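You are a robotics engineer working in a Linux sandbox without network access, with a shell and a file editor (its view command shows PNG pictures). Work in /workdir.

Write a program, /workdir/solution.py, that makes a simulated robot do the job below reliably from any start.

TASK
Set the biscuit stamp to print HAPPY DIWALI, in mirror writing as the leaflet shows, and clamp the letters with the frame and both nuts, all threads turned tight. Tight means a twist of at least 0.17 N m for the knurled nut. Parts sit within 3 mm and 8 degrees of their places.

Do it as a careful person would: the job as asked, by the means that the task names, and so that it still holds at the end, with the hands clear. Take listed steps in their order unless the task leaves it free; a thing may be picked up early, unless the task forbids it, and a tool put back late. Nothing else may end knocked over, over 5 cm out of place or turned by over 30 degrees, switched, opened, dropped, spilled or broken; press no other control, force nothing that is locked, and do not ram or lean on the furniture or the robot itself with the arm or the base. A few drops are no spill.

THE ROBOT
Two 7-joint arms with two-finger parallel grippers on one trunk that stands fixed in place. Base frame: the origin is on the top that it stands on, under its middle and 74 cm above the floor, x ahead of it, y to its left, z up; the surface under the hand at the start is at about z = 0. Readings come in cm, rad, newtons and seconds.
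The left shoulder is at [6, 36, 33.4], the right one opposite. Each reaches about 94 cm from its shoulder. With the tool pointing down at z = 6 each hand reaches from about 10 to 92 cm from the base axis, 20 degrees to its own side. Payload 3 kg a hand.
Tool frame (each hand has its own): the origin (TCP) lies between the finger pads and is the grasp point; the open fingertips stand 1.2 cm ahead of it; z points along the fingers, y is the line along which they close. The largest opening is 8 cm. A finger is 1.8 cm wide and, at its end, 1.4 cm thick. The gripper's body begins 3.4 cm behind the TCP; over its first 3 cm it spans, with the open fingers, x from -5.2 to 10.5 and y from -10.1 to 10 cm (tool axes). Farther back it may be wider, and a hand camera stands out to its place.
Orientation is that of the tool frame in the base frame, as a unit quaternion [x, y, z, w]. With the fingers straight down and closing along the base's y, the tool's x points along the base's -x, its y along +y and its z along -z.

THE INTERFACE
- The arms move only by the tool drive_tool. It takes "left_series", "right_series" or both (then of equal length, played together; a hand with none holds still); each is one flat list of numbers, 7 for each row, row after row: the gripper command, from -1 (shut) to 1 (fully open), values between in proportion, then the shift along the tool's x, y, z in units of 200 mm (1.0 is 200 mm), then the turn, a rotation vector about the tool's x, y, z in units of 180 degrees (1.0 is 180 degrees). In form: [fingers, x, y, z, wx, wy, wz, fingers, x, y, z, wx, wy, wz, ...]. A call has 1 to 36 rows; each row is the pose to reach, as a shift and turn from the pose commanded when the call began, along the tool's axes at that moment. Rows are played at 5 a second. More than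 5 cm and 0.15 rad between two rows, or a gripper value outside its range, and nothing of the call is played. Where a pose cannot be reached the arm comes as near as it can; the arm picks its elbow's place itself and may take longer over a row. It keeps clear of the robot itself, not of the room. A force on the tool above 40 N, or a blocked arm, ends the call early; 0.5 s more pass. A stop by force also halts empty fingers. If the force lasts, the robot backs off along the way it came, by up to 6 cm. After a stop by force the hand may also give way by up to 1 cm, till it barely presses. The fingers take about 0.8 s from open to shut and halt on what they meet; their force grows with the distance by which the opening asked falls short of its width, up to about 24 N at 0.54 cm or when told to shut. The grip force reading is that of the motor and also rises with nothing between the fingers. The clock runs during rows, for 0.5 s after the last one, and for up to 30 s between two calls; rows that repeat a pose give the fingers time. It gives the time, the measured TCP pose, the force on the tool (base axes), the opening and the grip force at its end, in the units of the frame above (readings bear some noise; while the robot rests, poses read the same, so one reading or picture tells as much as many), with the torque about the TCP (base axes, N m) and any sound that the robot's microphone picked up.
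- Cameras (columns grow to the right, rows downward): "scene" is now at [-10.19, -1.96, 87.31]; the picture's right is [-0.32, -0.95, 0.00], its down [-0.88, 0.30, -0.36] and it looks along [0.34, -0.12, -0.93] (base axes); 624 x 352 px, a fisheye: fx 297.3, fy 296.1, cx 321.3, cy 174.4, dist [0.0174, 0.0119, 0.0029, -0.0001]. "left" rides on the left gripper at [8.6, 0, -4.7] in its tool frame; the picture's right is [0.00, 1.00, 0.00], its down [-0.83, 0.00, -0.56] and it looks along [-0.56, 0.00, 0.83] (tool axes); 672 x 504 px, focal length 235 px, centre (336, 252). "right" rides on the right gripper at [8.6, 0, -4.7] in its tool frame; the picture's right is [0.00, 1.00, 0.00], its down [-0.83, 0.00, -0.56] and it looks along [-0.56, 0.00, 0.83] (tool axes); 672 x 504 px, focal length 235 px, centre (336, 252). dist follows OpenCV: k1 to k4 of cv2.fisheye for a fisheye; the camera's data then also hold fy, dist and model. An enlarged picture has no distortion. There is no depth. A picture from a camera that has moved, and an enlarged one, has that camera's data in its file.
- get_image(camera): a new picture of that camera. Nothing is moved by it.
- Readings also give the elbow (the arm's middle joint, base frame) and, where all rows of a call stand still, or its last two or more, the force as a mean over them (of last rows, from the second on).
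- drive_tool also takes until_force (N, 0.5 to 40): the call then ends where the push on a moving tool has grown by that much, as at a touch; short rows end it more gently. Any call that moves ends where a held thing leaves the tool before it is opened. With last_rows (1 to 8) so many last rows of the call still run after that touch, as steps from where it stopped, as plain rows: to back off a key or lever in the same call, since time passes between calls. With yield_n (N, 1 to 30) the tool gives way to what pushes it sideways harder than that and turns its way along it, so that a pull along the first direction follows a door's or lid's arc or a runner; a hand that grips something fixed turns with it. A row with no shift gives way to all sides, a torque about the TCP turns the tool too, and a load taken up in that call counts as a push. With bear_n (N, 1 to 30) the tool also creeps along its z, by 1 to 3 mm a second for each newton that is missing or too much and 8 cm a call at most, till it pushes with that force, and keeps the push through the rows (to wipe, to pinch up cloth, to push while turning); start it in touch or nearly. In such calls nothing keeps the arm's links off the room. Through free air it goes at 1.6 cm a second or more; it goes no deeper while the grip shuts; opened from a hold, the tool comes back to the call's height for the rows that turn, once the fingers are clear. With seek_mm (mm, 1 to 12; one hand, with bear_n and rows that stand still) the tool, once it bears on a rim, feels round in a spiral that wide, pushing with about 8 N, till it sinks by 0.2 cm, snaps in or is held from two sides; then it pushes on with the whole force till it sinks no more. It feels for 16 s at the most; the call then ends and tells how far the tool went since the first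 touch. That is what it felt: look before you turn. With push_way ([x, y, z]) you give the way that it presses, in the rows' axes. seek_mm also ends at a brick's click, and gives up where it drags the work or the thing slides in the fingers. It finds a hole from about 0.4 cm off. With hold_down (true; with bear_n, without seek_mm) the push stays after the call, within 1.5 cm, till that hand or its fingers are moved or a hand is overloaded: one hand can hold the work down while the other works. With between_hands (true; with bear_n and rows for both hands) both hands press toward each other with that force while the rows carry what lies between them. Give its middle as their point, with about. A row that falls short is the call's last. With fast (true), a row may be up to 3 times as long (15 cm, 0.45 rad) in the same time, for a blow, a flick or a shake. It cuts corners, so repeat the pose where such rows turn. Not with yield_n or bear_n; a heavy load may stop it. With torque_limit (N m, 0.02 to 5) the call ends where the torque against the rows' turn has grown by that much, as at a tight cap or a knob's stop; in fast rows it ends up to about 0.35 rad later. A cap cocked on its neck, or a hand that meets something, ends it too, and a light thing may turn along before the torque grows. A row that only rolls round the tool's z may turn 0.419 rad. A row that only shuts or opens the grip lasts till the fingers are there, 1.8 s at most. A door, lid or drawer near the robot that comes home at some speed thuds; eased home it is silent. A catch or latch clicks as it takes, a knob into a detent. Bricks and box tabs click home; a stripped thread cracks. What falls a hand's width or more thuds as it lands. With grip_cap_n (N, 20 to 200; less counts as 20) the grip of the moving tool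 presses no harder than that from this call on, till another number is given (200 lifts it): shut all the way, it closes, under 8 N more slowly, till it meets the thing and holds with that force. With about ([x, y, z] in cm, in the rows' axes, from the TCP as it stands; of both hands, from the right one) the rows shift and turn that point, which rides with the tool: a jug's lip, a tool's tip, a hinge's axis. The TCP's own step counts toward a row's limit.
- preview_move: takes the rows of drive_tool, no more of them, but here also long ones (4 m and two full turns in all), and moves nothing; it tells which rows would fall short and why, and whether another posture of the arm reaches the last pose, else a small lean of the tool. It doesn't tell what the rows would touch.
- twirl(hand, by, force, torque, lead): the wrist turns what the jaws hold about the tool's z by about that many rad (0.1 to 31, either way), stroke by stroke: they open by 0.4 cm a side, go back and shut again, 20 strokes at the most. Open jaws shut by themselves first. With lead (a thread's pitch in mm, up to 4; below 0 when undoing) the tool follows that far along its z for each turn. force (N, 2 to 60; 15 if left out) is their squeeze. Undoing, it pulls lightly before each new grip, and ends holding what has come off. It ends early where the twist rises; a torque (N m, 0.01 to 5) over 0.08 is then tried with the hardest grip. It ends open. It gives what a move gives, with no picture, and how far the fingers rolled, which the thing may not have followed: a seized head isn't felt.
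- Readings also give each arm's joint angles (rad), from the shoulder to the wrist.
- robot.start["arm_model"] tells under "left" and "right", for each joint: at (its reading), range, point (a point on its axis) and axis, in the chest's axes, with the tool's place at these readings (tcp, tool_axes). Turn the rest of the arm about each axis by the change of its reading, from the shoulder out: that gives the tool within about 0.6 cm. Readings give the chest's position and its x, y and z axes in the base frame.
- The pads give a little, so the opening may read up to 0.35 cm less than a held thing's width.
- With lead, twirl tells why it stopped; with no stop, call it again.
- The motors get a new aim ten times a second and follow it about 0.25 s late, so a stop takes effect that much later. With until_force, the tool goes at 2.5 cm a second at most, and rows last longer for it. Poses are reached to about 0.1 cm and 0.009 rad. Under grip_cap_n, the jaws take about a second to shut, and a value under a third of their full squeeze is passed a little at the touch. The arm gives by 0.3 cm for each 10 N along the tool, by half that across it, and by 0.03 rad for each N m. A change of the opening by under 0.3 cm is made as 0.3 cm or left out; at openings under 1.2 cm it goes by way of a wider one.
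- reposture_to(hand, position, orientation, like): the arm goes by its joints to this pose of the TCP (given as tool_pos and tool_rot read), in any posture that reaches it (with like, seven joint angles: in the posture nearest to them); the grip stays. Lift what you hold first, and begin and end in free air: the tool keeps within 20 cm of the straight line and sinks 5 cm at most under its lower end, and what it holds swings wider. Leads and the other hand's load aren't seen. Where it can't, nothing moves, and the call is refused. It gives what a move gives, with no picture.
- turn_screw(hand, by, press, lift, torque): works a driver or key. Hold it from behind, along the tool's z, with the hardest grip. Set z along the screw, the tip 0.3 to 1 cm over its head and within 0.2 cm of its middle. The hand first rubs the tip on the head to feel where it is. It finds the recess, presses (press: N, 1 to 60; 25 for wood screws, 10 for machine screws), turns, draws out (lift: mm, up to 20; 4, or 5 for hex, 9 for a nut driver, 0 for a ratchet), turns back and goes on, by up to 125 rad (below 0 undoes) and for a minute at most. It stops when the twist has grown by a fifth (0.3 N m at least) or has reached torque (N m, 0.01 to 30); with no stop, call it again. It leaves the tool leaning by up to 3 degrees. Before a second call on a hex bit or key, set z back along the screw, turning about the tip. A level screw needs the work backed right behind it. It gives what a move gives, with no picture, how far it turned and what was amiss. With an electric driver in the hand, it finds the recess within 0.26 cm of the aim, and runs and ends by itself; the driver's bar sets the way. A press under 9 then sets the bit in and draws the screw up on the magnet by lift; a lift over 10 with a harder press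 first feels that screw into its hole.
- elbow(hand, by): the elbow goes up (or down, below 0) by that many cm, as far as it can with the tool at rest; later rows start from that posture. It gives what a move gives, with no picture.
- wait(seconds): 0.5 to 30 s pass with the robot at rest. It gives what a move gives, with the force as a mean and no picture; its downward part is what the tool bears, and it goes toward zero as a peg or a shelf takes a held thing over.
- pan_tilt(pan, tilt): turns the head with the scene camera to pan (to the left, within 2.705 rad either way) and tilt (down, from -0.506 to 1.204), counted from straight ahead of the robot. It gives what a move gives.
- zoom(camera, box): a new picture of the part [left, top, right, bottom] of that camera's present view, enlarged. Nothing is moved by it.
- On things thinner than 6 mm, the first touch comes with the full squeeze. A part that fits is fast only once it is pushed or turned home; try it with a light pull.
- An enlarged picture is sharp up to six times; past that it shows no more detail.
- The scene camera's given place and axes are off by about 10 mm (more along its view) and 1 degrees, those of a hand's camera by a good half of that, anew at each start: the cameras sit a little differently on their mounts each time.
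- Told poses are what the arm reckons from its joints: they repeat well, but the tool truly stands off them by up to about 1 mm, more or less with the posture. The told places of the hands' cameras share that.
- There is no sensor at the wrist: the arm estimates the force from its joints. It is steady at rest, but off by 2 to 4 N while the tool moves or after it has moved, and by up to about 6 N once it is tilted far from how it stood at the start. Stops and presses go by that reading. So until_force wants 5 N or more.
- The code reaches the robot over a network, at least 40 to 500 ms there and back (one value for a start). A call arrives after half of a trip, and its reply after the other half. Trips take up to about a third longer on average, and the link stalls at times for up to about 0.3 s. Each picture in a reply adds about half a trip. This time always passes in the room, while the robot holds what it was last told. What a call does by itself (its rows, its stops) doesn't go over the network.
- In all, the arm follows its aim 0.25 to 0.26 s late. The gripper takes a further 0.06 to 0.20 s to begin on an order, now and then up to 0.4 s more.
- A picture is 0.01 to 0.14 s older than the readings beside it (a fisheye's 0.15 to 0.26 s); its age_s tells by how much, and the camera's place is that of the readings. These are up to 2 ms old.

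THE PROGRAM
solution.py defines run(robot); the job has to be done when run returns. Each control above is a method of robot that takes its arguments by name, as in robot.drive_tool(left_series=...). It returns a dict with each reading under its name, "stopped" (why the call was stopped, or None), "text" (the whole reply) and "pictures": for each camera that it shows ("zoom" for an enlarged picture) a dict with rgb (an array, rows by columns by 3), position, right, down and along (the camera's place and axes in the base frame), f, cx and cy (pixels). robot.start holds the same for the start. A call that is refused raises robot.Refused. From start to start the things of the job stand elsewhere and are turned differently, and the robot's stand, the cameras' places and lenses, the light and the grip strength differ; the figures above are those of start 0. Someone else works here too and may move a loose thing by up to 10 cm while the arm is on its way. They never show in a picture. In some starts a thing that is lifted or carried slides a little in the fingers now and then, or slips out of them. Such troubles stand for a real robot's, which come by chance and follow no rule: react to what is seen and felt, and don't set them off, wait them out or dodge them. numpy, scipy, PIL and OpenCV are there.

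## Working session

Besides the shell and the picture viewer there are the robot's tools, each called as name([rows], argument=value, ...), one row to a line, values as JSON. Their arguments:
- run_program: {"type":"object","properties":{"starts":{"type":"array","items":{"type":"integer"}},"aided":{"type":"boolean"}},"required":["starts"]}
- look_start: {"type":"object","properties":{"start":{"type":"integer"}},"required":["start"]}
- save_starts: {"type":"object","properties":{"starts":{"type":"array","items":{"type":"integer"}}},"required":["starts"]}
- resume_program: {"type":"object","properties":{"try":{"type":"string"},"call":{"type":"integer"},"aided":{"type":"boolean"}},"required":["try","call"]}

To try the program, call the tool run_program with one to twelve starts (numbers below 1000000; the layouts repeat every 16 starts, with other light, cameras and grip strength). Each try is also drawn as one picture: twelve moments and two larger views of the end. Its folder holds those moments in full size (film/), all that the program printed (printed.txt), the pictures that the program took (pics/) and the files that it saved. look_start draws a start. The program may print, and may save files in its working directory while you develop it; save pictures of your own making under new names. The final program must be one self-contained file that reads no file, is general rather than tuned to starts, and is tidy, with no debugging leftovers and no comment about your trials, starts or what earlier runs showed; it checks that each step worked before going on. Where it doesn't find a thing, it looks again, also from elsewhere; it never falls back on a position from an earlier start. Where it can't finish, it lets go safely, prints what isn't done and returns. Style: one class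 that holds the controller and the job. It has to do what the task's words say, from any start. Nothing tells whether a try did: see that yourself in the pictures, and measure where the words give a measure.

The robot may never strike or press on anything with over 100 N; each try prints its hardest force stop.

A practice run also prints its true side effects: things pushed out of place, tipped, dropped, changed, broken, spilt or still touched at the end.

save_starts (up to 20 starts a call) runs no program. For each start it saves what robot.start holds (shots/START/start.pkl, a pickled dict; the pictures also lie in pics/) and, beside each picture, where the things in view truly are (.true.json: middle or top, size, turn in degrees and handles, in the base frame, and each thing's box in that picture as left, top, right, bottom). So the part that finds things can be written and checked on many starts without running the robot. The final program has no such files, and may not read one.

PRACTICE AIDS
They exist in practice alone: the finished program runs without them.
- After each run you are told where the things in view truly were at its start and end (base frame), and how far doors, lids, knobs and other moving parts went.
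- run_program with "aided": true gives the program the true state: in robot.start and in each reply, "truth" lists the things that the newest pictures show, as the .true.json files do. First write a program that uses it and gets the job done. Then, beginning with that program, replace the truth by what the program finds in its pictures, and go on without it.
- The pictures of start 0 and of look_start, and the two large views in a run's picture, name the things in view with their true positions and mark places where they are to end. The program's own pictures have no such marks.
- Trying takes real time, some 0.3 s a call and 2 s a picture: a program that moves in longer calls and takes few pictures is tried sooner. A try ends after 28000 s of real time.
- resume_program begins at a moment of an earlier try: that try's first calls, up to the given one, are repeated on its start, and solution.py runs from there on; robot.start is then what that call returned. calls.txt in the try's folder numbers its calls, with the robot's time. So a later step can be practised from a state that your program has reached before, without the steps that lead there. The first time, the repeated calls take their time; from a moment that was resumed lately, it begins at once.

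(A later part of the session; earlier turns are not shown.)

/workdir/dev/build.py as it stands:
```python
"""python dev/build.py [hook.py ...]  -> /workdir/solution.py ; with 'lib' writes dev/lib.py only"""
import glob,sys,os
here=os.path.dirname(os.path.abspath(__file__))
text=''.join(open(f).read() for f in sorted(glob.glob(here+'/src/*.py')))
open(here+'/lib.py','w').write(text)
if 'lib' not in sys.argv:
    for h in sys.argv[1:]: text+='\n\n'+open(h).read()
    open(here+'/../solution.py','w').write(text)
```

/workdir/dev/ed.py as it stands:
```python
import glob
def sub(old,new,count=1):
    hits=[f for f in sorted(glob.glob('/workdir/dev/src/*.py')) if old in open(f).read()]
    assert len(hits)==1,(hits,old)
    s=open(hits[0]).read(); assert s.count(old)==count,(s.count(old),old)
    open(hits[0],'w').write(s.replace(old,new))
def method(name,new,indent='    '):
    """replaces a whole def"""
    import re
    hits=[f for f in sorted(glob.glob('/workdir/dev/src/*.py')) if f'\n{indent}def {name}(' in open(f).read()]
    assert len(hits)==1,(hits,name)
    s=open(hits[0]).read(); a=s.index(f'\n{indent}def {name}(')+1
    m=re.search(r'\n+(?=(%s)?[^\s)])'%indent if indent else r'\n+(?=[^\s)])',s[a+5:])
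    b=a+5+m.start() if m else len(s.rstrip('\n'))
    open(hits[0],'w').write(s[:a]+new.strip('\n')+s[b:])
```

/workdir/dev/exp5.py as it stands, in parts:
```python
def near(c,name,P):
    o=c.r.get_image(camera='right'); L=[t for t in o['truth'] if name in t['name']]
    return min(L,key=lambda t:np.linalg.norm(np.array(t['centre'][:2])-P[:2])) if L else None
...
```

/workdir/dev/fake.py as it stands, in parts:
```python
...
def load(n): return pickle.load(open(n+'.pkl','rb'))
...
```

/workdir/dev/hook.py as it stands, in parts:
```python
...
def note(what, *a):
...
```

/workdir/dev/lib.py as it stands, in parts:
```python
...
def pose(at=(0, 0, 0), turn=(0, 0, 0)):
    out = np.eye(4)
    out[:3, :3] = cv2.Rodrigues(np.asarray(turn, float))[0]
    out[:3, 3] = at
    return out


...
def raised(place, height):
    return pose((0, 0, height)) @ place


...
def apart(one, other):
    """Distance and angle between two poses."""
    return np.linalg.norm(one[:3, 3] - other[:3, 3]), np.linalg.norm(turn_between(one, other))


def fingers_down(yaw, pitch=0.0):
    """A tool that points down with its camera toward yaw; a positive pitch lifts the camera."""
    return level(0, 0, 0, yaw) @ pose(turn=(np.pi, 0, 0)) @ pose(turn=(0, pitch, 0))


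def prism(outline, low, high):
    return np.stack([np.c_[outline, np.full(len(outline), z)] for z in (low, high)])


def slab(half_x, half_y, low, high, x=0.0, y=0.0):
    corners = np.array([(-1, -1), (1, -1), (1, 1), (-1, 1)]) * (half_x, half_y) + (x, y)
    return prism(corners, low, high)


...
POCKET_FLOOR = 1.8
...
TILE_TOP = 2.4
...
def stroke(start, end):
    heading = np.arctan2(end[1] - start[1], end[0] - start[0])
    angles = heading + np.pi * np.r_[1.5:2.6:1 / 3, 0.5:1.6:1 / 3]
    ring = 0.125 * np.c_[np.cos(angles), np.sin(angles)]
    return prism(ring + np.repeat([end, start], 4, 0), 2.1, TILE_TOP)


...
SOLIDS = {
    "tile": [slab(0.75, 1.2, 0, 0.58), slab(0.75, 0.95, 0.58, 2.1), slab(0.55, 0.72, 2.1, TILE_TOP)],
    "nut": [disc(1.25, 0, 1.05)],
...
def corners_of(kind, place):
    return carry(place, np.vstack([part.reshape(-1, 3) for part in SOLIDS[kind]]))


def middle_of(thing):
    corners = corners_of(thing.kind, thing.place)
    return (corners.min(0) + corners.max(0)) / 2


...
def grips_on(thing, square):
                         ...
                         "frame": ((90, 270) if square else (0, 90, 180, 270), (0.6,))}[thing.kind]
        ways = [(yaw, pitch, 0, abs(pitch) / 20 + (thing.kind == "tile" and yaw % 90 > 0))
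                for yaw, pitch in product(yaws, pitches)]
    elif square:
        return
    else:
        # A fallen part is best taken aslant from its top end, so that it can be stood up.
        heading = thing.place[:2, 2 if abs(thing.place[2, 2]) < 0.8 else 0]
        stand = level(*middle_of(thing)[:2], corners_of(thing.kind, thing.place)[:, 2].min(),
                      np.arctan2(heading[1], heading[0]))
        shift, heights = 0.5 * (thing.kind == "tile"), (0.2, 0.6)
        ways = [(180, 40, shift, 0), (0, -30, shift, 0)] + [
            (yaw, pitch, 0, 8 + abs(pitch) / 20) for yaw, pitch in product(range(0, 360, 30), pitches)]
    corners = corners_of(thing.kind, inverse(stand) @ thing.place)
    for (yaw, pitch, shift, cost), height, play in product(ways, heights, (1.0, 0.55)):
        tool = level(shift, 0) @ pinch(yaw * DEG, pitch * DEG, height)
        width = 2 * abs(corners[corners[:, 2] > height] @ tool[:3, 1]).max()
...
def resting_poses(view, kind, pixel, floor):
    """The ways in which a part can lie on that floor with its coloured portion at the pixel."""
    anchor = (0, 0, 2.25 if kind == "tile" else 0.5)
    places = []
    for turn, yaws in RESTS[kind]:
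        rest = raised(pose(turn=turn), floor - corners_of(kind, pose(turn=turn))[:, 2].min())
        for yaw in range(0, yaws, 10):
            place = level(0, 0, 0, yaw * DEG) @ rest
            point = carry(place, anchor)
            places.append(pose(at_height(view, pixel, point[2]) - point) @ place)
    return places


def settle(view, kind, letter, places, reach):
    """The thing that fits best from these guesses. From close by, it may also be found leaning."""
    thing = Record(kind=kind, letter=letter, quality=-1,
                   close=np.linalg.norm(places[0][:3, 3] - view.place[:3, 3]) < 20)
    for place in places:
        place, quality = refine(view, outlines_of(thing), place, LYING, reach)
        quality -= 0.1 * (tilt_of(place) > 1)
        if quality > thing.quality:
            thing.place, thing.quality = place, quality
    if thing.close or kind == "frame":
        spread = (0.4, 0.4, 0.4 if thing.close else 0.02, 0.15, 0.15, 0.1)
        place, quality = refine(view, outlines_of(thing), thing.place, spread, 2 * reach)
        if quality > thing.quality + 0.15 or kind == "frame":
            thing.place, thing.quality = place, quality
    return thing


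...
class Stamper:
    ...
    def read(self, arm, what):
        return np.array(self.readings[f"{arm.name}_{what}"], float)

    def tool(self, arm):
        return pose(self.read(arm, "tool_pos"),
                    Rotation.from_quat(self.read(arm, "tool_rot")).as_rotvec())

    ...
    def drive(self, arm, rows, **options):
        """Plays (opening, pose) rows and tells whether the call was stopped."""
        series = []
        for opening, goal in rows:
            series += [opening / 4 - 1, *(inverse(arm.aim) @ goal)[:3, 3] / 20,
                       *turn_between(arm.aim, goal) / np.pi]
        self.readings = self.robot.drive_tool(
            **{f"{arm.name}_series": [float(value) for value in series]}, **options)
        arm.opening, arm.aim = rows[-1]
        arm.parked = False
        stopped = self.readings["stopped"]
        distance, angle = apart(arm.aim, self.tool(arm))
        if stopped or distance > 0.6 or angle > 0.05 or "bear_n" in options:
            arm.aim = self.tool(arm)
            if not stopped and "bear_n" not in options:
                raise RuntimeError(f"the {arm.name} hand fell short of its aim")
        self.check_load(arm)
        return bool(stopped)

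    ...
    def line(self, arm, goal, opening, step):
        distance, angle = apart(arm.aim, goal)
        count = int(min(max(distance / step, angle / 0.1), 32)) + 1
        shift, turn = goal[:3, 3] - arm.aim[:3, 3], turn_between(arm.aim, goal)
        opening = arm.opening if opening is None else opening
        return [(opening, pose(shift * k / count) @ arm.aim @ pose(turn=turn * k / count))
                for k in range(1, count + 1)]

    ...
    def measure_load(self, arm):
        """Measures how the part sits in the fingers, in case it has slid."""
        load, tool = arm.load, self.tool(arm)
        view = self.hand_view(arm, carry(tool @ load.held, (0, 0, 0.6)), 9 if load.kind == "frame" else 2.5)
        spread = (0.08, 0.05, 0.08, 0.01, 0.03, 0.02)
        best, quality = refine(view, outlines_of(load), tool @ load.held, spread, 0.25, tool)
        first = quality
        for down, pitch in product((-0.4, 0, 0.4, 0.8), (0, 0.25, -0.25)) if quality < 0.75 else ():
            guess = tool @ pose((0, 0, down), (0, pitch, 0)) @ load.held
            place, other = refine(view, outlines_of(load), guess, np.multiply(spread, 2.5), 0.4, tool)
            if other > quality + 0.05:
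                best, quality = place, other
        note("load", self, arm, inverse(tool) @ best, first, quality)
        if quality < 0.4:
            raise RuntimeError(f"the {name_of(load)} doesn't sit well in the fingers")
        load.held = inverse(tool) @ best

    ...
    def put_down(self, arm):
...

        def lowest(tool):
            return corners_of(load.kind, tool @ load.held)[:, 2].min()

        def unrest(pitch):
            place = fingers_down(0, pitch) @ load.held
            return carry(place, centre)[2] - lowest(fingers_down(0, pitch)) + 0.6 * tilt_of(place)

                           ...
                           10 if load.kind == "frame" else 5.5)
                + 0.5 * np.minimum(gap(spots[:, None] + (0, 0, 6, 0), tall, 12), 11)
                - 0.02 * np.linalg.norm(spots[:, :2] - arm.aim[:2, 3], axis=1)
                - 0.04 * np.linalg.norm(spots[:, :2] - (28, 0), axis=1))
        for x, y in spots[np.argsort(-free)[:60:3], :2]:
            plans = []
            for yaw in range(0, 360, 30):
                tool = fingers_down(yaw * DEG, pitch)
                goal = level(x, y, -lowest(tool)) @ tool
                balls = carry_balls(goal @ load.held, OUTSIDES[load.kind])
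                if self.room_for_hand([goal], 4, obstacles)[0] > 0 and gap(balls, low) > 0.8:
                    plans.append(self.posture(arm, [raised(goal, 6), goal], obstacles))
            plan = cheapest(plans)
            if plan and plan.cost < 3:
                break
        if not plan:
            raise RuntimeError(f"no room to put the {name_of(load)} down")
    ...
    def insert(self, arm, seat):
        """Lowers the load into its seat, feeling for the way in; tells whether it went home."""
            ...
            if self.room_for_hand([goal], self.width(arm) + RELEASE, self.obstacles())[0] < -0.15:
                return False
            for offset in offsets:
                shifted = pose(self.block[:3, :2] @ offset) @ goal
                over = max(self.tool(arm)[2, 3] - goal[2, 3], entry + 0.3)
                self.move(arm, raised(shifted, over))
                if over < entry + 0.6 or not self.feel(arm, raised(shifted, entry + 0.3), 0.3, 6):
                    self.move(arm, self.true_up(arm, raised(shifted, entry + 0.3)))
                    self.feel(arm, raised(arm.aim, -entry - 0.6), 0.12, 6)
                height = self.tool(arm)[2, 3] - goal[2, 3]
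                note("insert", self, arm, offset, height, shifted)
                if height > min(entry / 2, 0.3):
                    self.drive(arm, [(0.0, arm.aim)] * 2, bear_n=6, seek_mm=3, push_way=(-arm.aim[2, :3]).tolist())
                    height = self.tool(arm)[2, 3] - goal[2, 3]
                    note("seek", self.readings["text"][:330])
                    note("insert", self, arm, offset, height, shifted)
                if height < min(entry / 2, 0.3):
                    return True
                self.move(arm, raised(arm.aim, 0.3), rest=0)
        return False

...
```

View /tmp/m.png

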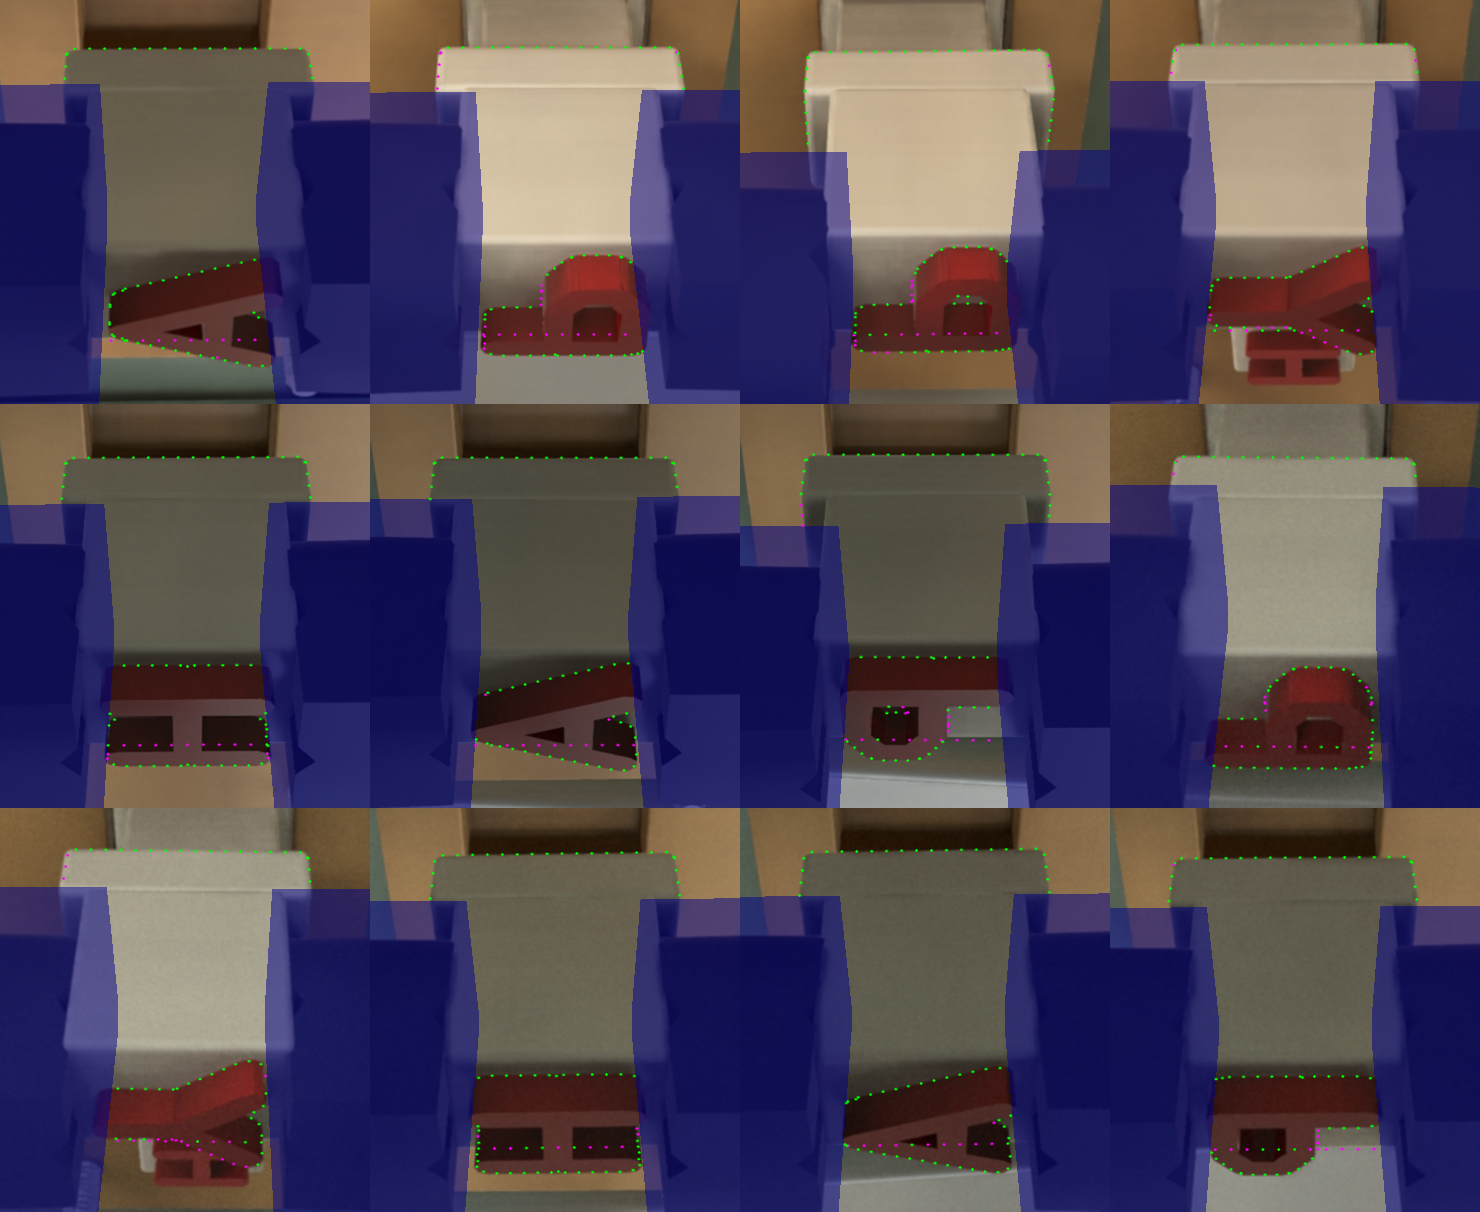

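```bash
cd /workdir; cat > /tmp/e3.py <<'E'
import sys; sys.path.insert(0,'/workdir/dev')
from ed import *
sub('return prism(ring + np.repeat([end, start], 4, 0), 2.1, TILE_TOP)','return prism(ring + np.repeat([end, start], 4, 0), 2.13, 2.43)')
sub('[slab(0.75, 1.2, 0, 0.58), slab(0.75, 0.95, 0.58, 2.1)','[slab(0.75, 1.2, 0.05, 0.58), slab(0.75, 0.95, 0.58, 2.1)')
sub('''    if thing.close or kind == "frame":
''','''    if kind == "frame" or thing.close and thing.quality < 0.62:
''')
sub('''        if quality > thing.quality + 0.15 or kind == "frame":
''','''        sunk = lowest(kind, place) < min(lowest(kind, thing.place), POCKET_FLOOR) - 0.2
        if quality > thing.quality + 0.15 and not sunk or kind == "frame":
''')
sub('''def middle_of(thing):''','''def lowest(kind, place):
    return corners_of(kind, place)[:, 2].min()


def middle_of(thing):''')
sub('corners_of(thing.kind, thing.place)[:, 2].min(),','lowest(thing.kind, thing.place),')
sub('floor - corners_of(kind, pose(turn=turn))[:, 2].min())','floor - lowest(kind, pose(turn=turn)))')
sub('''        def lowest(tool):
            return corners_of(load.kind, tool @ load.held)[:, 2].min()

''','')
sub('lowest(fingers_down(0, pitch))','lowest(load.kind, place)')
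sub('-lowest(tool))','-lowest(load.kind, tool @ load.held))')
sub('''                if height > min(entry / 2, 0.3):
                    self.drive(arm, [(0.0, arm.aim)] * 2, bear_n=6, seek_mm=3, push_way=(-arm.aim[2, :3]).tolist())
                    height = self.tool(arm)[2, 3] - goal[2, 3]
                    note("seek", self.readings["text"][:330])
                    note("insert", self, arm, offset, height, shifted)
''','')
sub('''        if stopped or distance > 0.6 or angle > 0.05 or "bear_n" in options:
            arm.aim = self.tool(arm)
            if not stopped and "bear_n" not in options:''','''        if stopped or distance > 0.6 or angle > 0.05:
            arm.aim = self.tool(arm)
            if not stopped:''')
method('feel','''
    def feel(self, arm, goal, step=0.45, force=7.0, near=0.15):
        """Goes toward the goal and tells whether it met something before it was near. The force
        reading is rough while the arm moves, so a touch counts only once it repeats."""
        left = np.inf
        while self.drive(arm, self.line(arm, goal, None, step), until_force=force):
            before, left = left, apart(self.tool(arm), goal)[0]
            note("stop", left, self.read(arm, "force"), self.readings["stopped"][:60])
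            if left < near or left > before - 0.1:
                return left >= near
        return False
''')
sub('self.feel(arm, raised(arm.aim, -entry - 0.6), 0.12, 6)','self.feel(arm, raised(arm.aim, -entry - 0.6), 0.12, 6, 0.45)')
sub('spread = (0.08, 0.05, 0.08, 0.01, 0.03, 0.02)','spread = (0.08, 0.05, 0.04, 0.01, 0.03, 0.02)')
sub('np.multiply(spread, 2.5)','(0.2, 0.1, 0.2, 0.02, 0.08, 0.05)')
E
python /tmp/e3.py; python dev/build.py dev/hook.py; python -c "import solution"
```

```text
(no output)
```

run_program(starts=[0,1,5,8], aided=true)

```text
start 0: the program ran to its end; ended at 420 s after 353 calls; force stops 0; side effects: stamp l is still touched; picture: runs/019_start0/film.png
truly, at the start (base frame, cm): stamp block middle [38.3, -1.8, 1.9], turned -90.0 degrees; letter h tile middle [37.4, 29.3, 1.6], turned -90.0 degrees; letter a tile middle [49.2, 2.1, 1.2], turned -8.0 degrees; letter p tile middle [30.5, 22.1, 1.6], turned -21.0 degrees; letter y tile middle [36.0, -21.6, 1.6], turned -90.0 degrees; letter d tile middle [26.2, -4.2, 1.2], turned 49.0 degrees; letter i tile middle [47.0, 28.2, 1.6], turned 136.0 degrees; letter a tile middle [37.4, 24.1, 1.6], turned -90.0 degrees; letter l tile middle [25.0, -38.0, 1.2], turned -32.0 degrees; letter i tile middle [48.3, 7.8, 1.2], turned 30.0 degrees; teal frame middle [23.9, -27.5, 1.7], turned -1.0 degrees; knurled nut middle [44.1, -29.2, 0.9], turned -140.0 degrees; letter e tile middle [43.6, 29.3, 1.6], turned -90.0 degrees; stamp leaflet middle [62.1, -1.2, 13.3], turned -89.0 degrees; letter tray middle [37.4, 24.1, 0.7], turned -90.0 degrees; frame tray middle [38.8, -23.8, 0.8], turned -90.0 degrees
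truly, at the end (base frame, cm): stamp block middle [38.1, -2.0, 1.9], turned -91.0 degrees; letter a tile middle [35.9, -1.1, 3.0], turned -91.0 degrees; letter i tile middle [35.9, -4.6, 3.0], turned 88.0 degrees; letter l tile middle [25.0, -38.0, 8.8], turned -33.0 degrees; letter i tile middle [48.3, 7.8, 1.2], turned 30.0 degrees; teal frame middle [23.9, -27.5, 1.7], turned -1.0 degrees; knurled nut middle [35.0, -30.1, 0.9], turned -152.0 degrees; letter t tile middle [36.0, -26.0, 1.6], turned -90.0 degrees; frame tray middle [38.8, -23.8, 0.8], turned -90.0 degrees; letter e tile middle [43.6, 29.3, 1.6], turned -90.0 degrees; napkin middle [31.5, 49.3, 2.0], its own corners [[32.4, 50.7, 0.1], [21.8, 43.7, 0.3], [21.5, 53.3, 0.8], [31.9, 46.8, 5.4]], 19% lying open; letter tray middle [37.4, 24.1, 0.7], turned -90.0 degrees
 1.251, -0.012] left_elbow: [-7.79, 35.59, 63.01] right_tool_pos: [24.94, -37.93, 9.66] right_tool_rot: [0.958, -0.287, 0.001, -0.001] right
While sorting things out: the right hand fell short of its aim.
[344 416s] ===== placing the L tile cpu18 pics78
[345 416s] REFUSED reposture_to it found no way there; nothing moved
[346 416s] REFUSED reposture_to it found no way there; nothing moved
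[347 416s] REFUSED reposture_to it found no way there; nothing moved
[348 416s] REFUSED reposture_to it found no way there; nothing moved
[349 416s] REFUSED reposture_to it found no way there; nothing moved
[350 416s] REFUSED reposture_to it found no way there; nothing moved
While placing the L tile: the right arm can't get there.
[350 416s] ===== taking the hands away cpu18 pics78
[351 418s] TEXT time_s: 418.4 left_tool_pos: [40.03, 36.03, 37.99] left_tool_rot: [0.0, 1.0, -0.001, -0.001] left_force: [-0.9, 1.3, 0.0] left_torque: [-0.08, -0.02, 0.0] left_gripper_width: 2.48 left_gripper_force: 0.2 left_joint angles: [-0.019, -0.691, 0.014, 2.583, 0.012, 1.251, -0.012] left_elbow: [-7.79, 35.59, 63.01] right_tool_pos: [24.94, -37.93, 9.66] right_tool_rot: [0.958, -0.287, 0.001, -0.001] right
While taking the hands away: the right hand fell short of its aim.
[351 418s] ===== taking the hands away cpu18 pics78
[352 419s] TEXT time_s: 419.2 left_tool_pos: [40.03, 36.03, 37.99] left_tool_rot: [0.0, 1.0, -0.001, -0.001] left_force: [-1.0, 1.4, 0.1] left_torque: [-0.1, -0.02, 0.0] left_gripper_width: 2.48 left_gripper_force: 0.1 left_joint angles: [-0.019, -0.691, 0.014, 2.583, 0.012, 1.251, -0.012] left_elbow: [-7.79, 35.59, 63.01] right_tool_pos: [24.94, -37.93, 9.66] right_tool_rot: [0.958, -0.287, 0.001, -0.001] right_
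While taking the hands away: the right hand fell short of its aim.
[352 419s] ===== taking the hands away cpu18 pics78
[353 420s] TEXT time_s: 420.1 left_tool_pos: [40.03, 36.03, 37.99] left_tool_rot: [0.0, 1.0, -0.001, -0.001] left_force: [-1.0, 1.5, 0.0] left_torque: [-0.1, -0.03, 0.0] left_gripper_width: 2.48 left_gripper_force: 0.1 left_joint angles: [-0.019, -0.691, 0.014, 2.583, 0.012, 1.251, -0.012] left_elbow: [-7.79, 35.59, 63.01] right_tool_pos: [24.94, -37.93, 9.66] right_tool_rot: [0.958, -0.287, 0.001, -0.001] right_
While taking the hands away: the right hand fell short of its aim.
Not done: placing the L tile, placing the I tile, placing the frame, placing the nut, placing the nut, tightening a nut, tightening a nut.
[353 420s] END cpu18 pics78

start 1: the program ran to its end; ended at 534 s after 378 calls; force stops 0; side effects: none; picture: runs/019_start1/film.png
truly, at the start (base frame, cm): stamp block middle [36.0, -6.3, 1.9], turned -91.0 degrees; letter a tile middle [54.0, 24.8, 1.2], turned 178.0 degrees; letter p tile middle [13.7, 7.7, 1.2], turned -137.0 degrees; letter y tile middle [36.0, -26.6, 1.6], turned -90.0 degrees; letter i tile middle [45.7, 3.9, 1.2], turned 48.0 degrees; letter w tile middle [48.0, -1.4, 1.2], turned 162.0 degrees; letter l tile middle [26.2, -10.4, 1.2], turned -8.0 degrees; letter i tile middle [40.6, 13.8, 1.6], turned 158.0 degrees; teal frame middle [24.8, -36.7, 1.7], turned 70.0 degrees; knurled nut middle [36.1, -34.9, 0.9], turned 95.0 degrees; knurled nut middle [23.6, -18.6, 0.5], turned -8.0 degrees; stamp leaflet middle [61.9, -4.9, 13.3], turned -88.0 degrees; frame tray middle [38.8, -28.8, 0.8], turned -90.0 degrees; letter t tile middle [36.0, -31.0, 1.6], turned -90.0 degrees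; letter tray middle [38.5, 18.2, 0.7], turned -90.0 degrees
truly, at the end (base frame, cm): stamp block middle [36.0, -6.3, 1.9], turned -91.0 degrees; letter h tile middle [38.1, -9.9, 3.0], turned -91.0 degrees; letter a tile middle [33.9, -5.3, 3.0], turned -91.0 degrees; letter p tile middle [38.2, -4.6, 3.0], turned -90.0 degrees; letter p tile middle [38.2, -6.3, 3.0], turned -90.0 degrees; letter y tile middle [38.2, -2.8, 3.0], turned -91.0 degrees; letter d tile middle [33.7, -10.7, 3.0], turned -91.0 degrees; letter i tile middle [33.8, -1.8, 3.0], turned 89.0 degrees; letter w tile middle [33.8, -7.2, 3.0], turned -91.0 degrees; letter a tile middle [38.2, -8.1, 3.0], turned -90.0 degrees; letter l tile middle [33.9, -3.6, 3.0], turned -91.0 degrees; letter i tile middle [33.8, -8.9, 3.0], turned 89.0 degrees; teal frame middle [24.8, -36.7, 1.7], turned 70.0 degrees; knurled nut middle [36.1, -34.9, 0.9], turned 95.0 degrees; knurled nut middle [23.6, -18.6, 0.5], turned -8.0 degrees; letter t tile middle [36.0, -31.0, 1.6], turned -90.0 degrees
4 q0.99; nut[ 36.   -34.87   0.92]2 q0.98; frame[ 24.7  -36.54   1.13]70 tilt10 q0.93
[342 504s] ===== placing the frame cpu19 pics93
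[342 504s] plan left frame[ 24.7  -36.54   1.13]70 tilt10 q0.93 cost3.7 pitch-11 yaw-20 open4.1 direct 
While placing the frame: no free way for the left arm.
[342 504s] ===== sorting things out cpu19 pics93
[351 504s] survey [0.34 0.8  0.7  0.95] [36.02 -6.2 ] err[0.02 0.1 ]0.0 E[44.89 23.33  1.62]-91 q0.89; T[ 35.88 -30.92   1.62]-93 q0.81; nut[ 23.51 -18.36   0.52]4 q0.99; nut[ 36.01 -34.87   0.92]2 q0.99; frame[ 24.7  -36.55   1.13]70 tilt10 q0.91
[351 504s] ===== placing the frame cpu22 pics102
[351 504s] plan left frame[ 24.7  -36.55   1.13]70 tilt10 q0.91 cost3.7 pitch-11 yaw-20 open4.1 direct 
While placing the frame: no free way for the left arm.
[351 504s] ===== sorting things out cpu22 pics102
[360 504s] survey [0.34 0.8  0.7  0.95] [36.02 -6.2 ] err[0.02 0.1 ]-0.0 E[44.89 23.33  1.62]-91 q0.88; T[ 35.88 -30.92   1.62]-92 q0.81; nut[ 36.01 -34.87   0.92]2 q1.00; nut[ 23.51 -18.36   0.52]3 q0.98; frame[ 24.7  -36.55   1.13]70 tilt10 q0.90
[360 504s] ===== placing the frame cpu24 pics111
[360 504s] plan left frame[ 24.7  -36.55   1.13]70 tilt10 q0.90 cost3.7 pitch-11 yaw-20 open4.1 direct 
While placing the frame: no free way for the left arm.
[360 504s] ===== sorting things out cpu25 pics111
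[369 504s] survey [0.34 0.8  0.7  0.95] [36.02 -6.2 ] err[0.02 0.1 ]-0.0 E[44.89 23.33  1.62]-91 q0.88; T[ 35.88 -30.92   1.62]-92 q0.82; nut[ 23.51 -18.36   0.52]4 q0.99; nut[ 36.   -34.87   0.92]1 q0.99; frame[ 24.7  -36.54   1.14]70 tilt10 q0.92
[369 504s] ===== placing the frame cpu27 pics120
[369 504s] plan left frame[ 24.7  -36.54   1.14]70 tilt10 q0.92 cost3.7 pitch-11 yaw-20 open4.1 direct 
While placing the frame: no free way for the left arm.
[369 504s] ===== sorting things out cpu28 pics120
[378 504s] survey [0.34 0.8  0.7  0.95] [36.02 -6.2 ] err[0.02 0.1 ]-0.0 E[44.87 23.33  1.62]-91 q0.87; T[ 35.88 -30.92   1.62]-93 q0.81; nut[ 36.01 -34.87   0.92]2 q0.99; nut[ 23.51 -18.36   0.52]3 q0.98; frame[ 24.7  -36.54   1.13]70 tilt10 q0.92
[378 504s] ===== placing the frame cpu30 pics129
[378 504s] plan left frame[ 24.7  -36.54   1.13]70 tilt10 q0.92 cost3.7 pitch-11 yaw-20 open4.1 direct 
While placing the frame: no free way for the left arm.
[378 504s] ===== taking the hands away cpu31 pics129
Not done: placing the frame, placing the nut, placing the nut, tightening a nut, tightening a nut.
[378 504s] END cpu31 pics129

start 5: the program ran to its end; ended at 385 s after 327 calls; force stops 0; side effects: none; picture: runs/019_start5/film.png
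truly, at the start (base frame, cm): stamp block middle [38.5, -0.6, 1.9], turned -87.0 degrees; letter p tile middle [41.7, 39.5, 1.2], turned -9.0 degrees; letter d tile middle [48.7, 5.2, 1.2], turned -34.0 degrees; letter l tile middle [46.2, -43.1, 1.2], turned 40.0 degrees; teal frame middle [26.9, -36.7, 1.8], turned 86.0 degrees; knurled nut middle [43.0, -16.3, 0.9], turned -36.0 degrees; knurled nut middle [18.1, -15.0, 0.5], turned 70.0 degrees; stamp leaflet middle [62.4, -0.5, 13.3], turned -92.0 degrees; letter e tile middle [44.8, 25.6, 1.6], turned -93.0 degrees; frame tray middle [38.8, -23.8, 0.8], turned -90.0 degrees; letter tray middle [38.3, 20.8, 0.7], turned -93.0 degrees; letter t tile middle [36.0, -26.0, 1.6], turned -90.0 degrees; napkin middle [31.5, 49.3, 2.0], its own corners [[32.4, 50.7, 0.1], [21.8, 43.7, 0.3], [21.5, 53.3, 0.8], [31.9, 46.8, 5.4]], 19% lying open
truly, at the end (base frame, cm): stamp block middle [38.5, -0.7, 1.9], turned -87.0 degrees; letter h tile middle [40.9, -4.1, 3.0], turned -87.0 degrees; letter a tile middle [36.3, 0.0, 3.0], turned -87.0 degrees; letter p tile middle [40.7, -0.5, 3.0], turned -86.0 degrees; letter p tile middle [40.5, 1.2, 3.0], turned -87.0 degrees; letter y tile middle [40.5, 3.0, 3.0], turned -87.0 degrees; letter d tile middle [36.6, -5.2, 3.0], turned -87.0 degrees; letter i tile middle [36.0, 3.6, 3.0], turned -87.0 degrees; letter w tile middle [36.4, -1.7, 3.0], turned -87.0 degrees; letter a tile middle [40.8, -2.3, 3.0], turned -87.0 degrees; letter l tile middle [36.2, 1.9, 3.0], turned -87.0 degrees; letter i tile middle [36.4, -3.5, 3.0], turned 93.0 degrees; teal frame middle [26.9, -36.7, 1.8], turned 86.0 degrees; knurled nut middle [43.0, -16.3, 0.9], turned -36.0 degrees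; knurled nut middle [18.1, -15.0, 0.5], turned 70.0 degrees; letter t tile middle [36.0, -26.0, 1.6], turned -90.0 degrees
 nut[ 43.03 -16.27   0.92]-1 q0.96; nut[ 18.06 -14.9    0.52]3 q0.94; E[44.64 25.61  1.62]-92 q0.74
[291 367s] ===== placing the frame cpu14 pics80
[291 367s] plan left frame[ 26.93 -36.62   1.11]86 tilt8 q0.99 cost2.6 pitch9 yaw177 open4.1 direct 
While placing the frame: no free way for the left arm.
[291 367s] ===== sorting things out cpu15 pics80
[300 367s] survey [0.34 0.79 0.67 0.94] [38.46 -0.68] err[-0.04  0.02]0.5 T[ 35.96 -25.91   1.62]-91 q0.81; frame[ 26.94 -36.62   1.1 ]86 tilt8 q0.99; nut[ 43.06 -16.24   0.92]-2 q0.96; nut[ 18.07 -14.9    0.52]2 q0.93; E[44.65 25.6   1.62]-92 q0.72
[300 367s] ===== placing the frame cpu17 pics89
[300 367s] plan left frame[ 26.94 -36.62   1.1 ]86 tilt8 q0.99 cost2.6 pitch9 yaw177 open4.1 direct 
While placing the frame: no free way for the left arm.
[300 367s] ===== sorting things out cpu18 pics89
[309 367s] survey [0.34 0.8  0.67 0.94] [38.46 -0.67] err[-0.04  0.03]0.5 T[ 35.97 -25.91   1.62]-91 q0.82; frame[ 26.94 -36.61   1.11]86 tilt8 q0.99; nut[ 43.06 -16.24   0.92]-0 q0.96; nut[ 18.08 -14.9    0.52]3 q0.93; E[44.65 25.61  1.62]-92 q0.72
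[309 367s] ===== placing the frame cpu20 pics98
[309 367s] plan left frame[ 26.94 -36.61   1.11]86 tilt8 q0.99 cost2.6 pitch9 yaw177 open4.1 direct 
While placing the frame: no free way for the left arm.
[309 367s] ===== sorting things out cpu20 pics98
[318 367s] survey [0.34 0.8  0.67 0.94] [38.47 -0.67] err[-0.03  0.03]0.5 T[ 35.97 -25.91   1.62]-92 q0.81; frame[ 26.94 -36.61   1.1 ]86 tilt8 q0.99; nut[ 43.06 -16.24   0.92]-0 q0.97; E[44.65 25.6   1.62]-92 q0.72; nut[ 18.08 -14.9    0.52]2 q0.92
[318 367s] ===== placing the frame cpu22 pics107
[318 367s] plan left frame[ 26.94 -36.61   1.1 ]86 tilt8 q0.99 cost2.6 pitch9 yaw177 open4.1 direct 
While placing the frame: no free way for the left arm.
[318 367s] ===== sorting things out cpu23 pics107
[327 367s] survey [0.34 0.8  0.67 0.94] [38.46 -0.67] err[-0.04  0.03]0.5 T[ 35.96 -25.91   1.62]-91 q0.80; frame[ 26.94 -36.61   1.1 ]86 tilt8 q0.98; nut[ 43.06 -16.24   0.92]-1 q0.97; E[44.65 25.6   1.62]-92 q0.75; nut[ 18.07 -14.9    0.52]3 q0.88
[327 367s] ===== placing the frame cpu25 pics116
[327 367s] plan left frame[ 26.94 -36.61   1.1 ]86 tilt8 q0.98 cost2.6 pitch9 yaw177 open4.1 direct 
While placing the frame: no free way for the left arm.
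[327 367s] ===== taking the hands away cpu25 pics116
Not done: placing the frame, placing the nut, placing the nut, tightening a nut, tightening a nut.
[327 367s] END cpu25 pics116

start 8: the program ran to its end; ended at 1376 s after 798 calls; force stops 0; side effects: none; picture: runs/019_start8/film.png
truly, at the start (base frame, cm): stamp block middle [38.7, -3.0, 1.9], turned -96.0 degrees; letter h tile middle [38.2, 23.6, 1.6], turned -88.0 degrees; letter a tile middle [30.8, 16.5, 1.6], turned -100.0 degrees; letter p tile middle [27.1, -3.8, 1.2], turned 163.0 degrees; letter p tile middle [22.8, 11.5, 1.2], turned -5.0 degrees; letter d tile middle [57.7, 23.1, 1.2], turned -61.0 degrees; letter i tile middle [48.4, -9.5, 1.2], turned 83.0 degrees; letter w tile middle [30.7, -29.1, 1.6], turned -34.0 degrees; letter a tile middle [38.4, 18.4, 1.6], turned -88.0 degrees; letter l tile middle [41.7, -23.1, 1.6], turned 77.0 degrees; letter i tile middle [21.0, 2.4, 1.2], turned -8.0 degrees; teal frame middle [36.0, -44.2, 1.4], turned -169.0 degrees; knurled nut middle [43.3, -37.1, 0.9], turned -52.0 degrees; knurled nut middle [26.0, -13.0, 0.5], turned 92.0 degrees; letter e tile middle [44.4, 23.8, 1.6], turned -88.0 degrees; stamp leaflet middle [62.3, -5.1, 13.3], turned -89.0 degrees
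truly, at the end (base frame, cm): stamp block middle [38.4, -3.3, 1.9], turned -99.0 degrees; letter h tile middle [40.0, -7.1, 3.0], turned -99.0 degrees; letter a tile middle [36.4, -2.1, 3.0], turned -99.0 degrees; letter p tile middle [40.5, -3.6, 3.0], turned -99.0 degrees; letter p tile middle [40.8, -1.8, 3.0], turned -99.0 degrees; letter y tile middle [41.1, -0.1, 3.0], turned -99.0 degrees; letter d tile middle [35.6, -7.3, 3.0], turned -99.0 degrees; letter i tile middle [36.9, 1.4, 3.0], turned 81.0 degrees; letter w tile middle [36.1, -3.8, 3.0], turned -99.0 degrees; letter a tile middle [40.3, -5.3, 3.0], turned -99.0 degrees; letter l tile middle [36.6, -0.3, 3.0], turned -99.0 degrees; letter i tile middle [35.9, -5.6, 3.0], turned 81.0 degrees; teal frame middle [38.3, -3.3, 3.1], turned -99.0 degrees; knurled nut middle [39.5, 3.8, 3.3], turned 118.0 degrees; knurled nut middle [37.3, -10.4, 3.9], turned 68.0 degrees; frame tray middle [38.8, -28.8, 0.8], turned -90.0 degrees
] [-2.8  1.8 -0.1] [-0.1 -0.9  2. ] [-0.03 -0.03  0.17]
[763 1308s] stroke 33 0.071 2.4 [-1.8  1.3 -0.5] [-2.2  2.   0.1] [ 0.9 -1.9  2.9] [ 0.11 -0.16  0.01]
[765 1312s] stroke 34 0.108 2.4 [-1.6  1.5 -0.3] [-2.3  1.9  0.2] [0.2 0.4 4. ] [-0.01 -0.06  0.15]
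[767 1317s] stroke 35 0.032 2.4 [-1.8  1.6 -0.3] [-2.   1.8  0. ] [0.2 0.6 4.6] [-0.1  -0.2   0.03]
[769 1321s] stroke 36 0.108 2.4 [-1.3  1.6 -0.6] [-2.   2.  -0.3] [ 0.6 -1.9  2.8] [0.08 0.13 0.12]
[771 1326s] stroke 37 0.101 2.4 [-1.7  1.6 -0.3] [-2.3  2.4 -0.4] [1.7 0.3 3. ] [-0.23  0.18  0.27]
[773 1330s] stroke 38 0.112 2.4 [-1.6  1.6 -0.5] [-2.4  1.5  0. ] [1.1 0.3 2.4] [-0.1  -0.09  0.1 ]
[775 1334s] stroke 39 0.103 2.4 [-1.7  1.4 -0.6] [-2.3  2.3  0.2] [ 1.2 -2.5  2.7] [ 0.2  -0.12  0.25]
[777 1338s] stroke 40 0.161 2.4 [-1.1  1.7 -0.5] [-2.2  1.9  0.2] [-1.3 -0.7  3.4] [-0.18 -0.22  0.11]
[779 1343s] stroke 41 0.045 2.4 [-1.5  1.8 -0.2] [-1.8  1.9  0.3] [-1.1 -0.3  3.7] [-0.08 -0.35  0.23]
[781 1347s] stroke 42 0.108 2.4 [-1.2  1.6 -0.3] [-1.9  2.   0.3] [0.4 2.4 3.1] [-0.12  0.01  0.08]
[783 1351s] stroke 43 0.073 2.4 [-1.3  1.7 -0.2] [-1.8  1.8  0.1] [-0.8  3.2  2.6] [-0.48 -0.42  0.04]
[785 1356s] stroke 44 0.073 2.4 [-1.6  1.6  0.1] [-2.   2.4  0. ] [ 0.4 -2.1  1.6] [-0.26 -0.11  0.15]
[790 1362s] block [-0.14 -0.12 -0.01] -0.80 q0.97 err[-0.07 -0.18]0.3
[790 1362s] seen nut [-0.01 -0.   -0.6 ] 0.63
While tightening a nut: the nut didn't come down tight.
[793 1366s] ===== sorting things out cpu26 pics128
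While sorting things out: no free way for the right arm.
[798 1376s] ===== tightening a nut cpu26 pics128
While tightening a nut: no free way for the right arm.
[798 1376s] ===== sorting things out cpu27 pics128
While sorting things out: no free way for the right arm.
[798 1376s] ===== tightening a nut cpu27 pics128
While tightening a nut: no free way for the right arm.
[798 1376s] ===== sorting things out cpu27 pics128
While sorting things out: no free way for the right arm.
[798 1376s] ===== tightening a nut cpu27 pics128
While tightening a nut: no free way for the right arm.
[798 1376s] ===== taking the hands away cpu27 pics128
While taking the hands away: no free way for the right arm.
[798 1376s] ===== taking the hands away cpu27 pics128
While taking the hands away: no free way for the right arm.
[798 1376s] ===== taking the hands away cpu27 pics128
While taking the hands away: no free way for the right arm.
Not done: tightening a nut, tightening a nut.
[798 1376s] END cpu27 pics128
```

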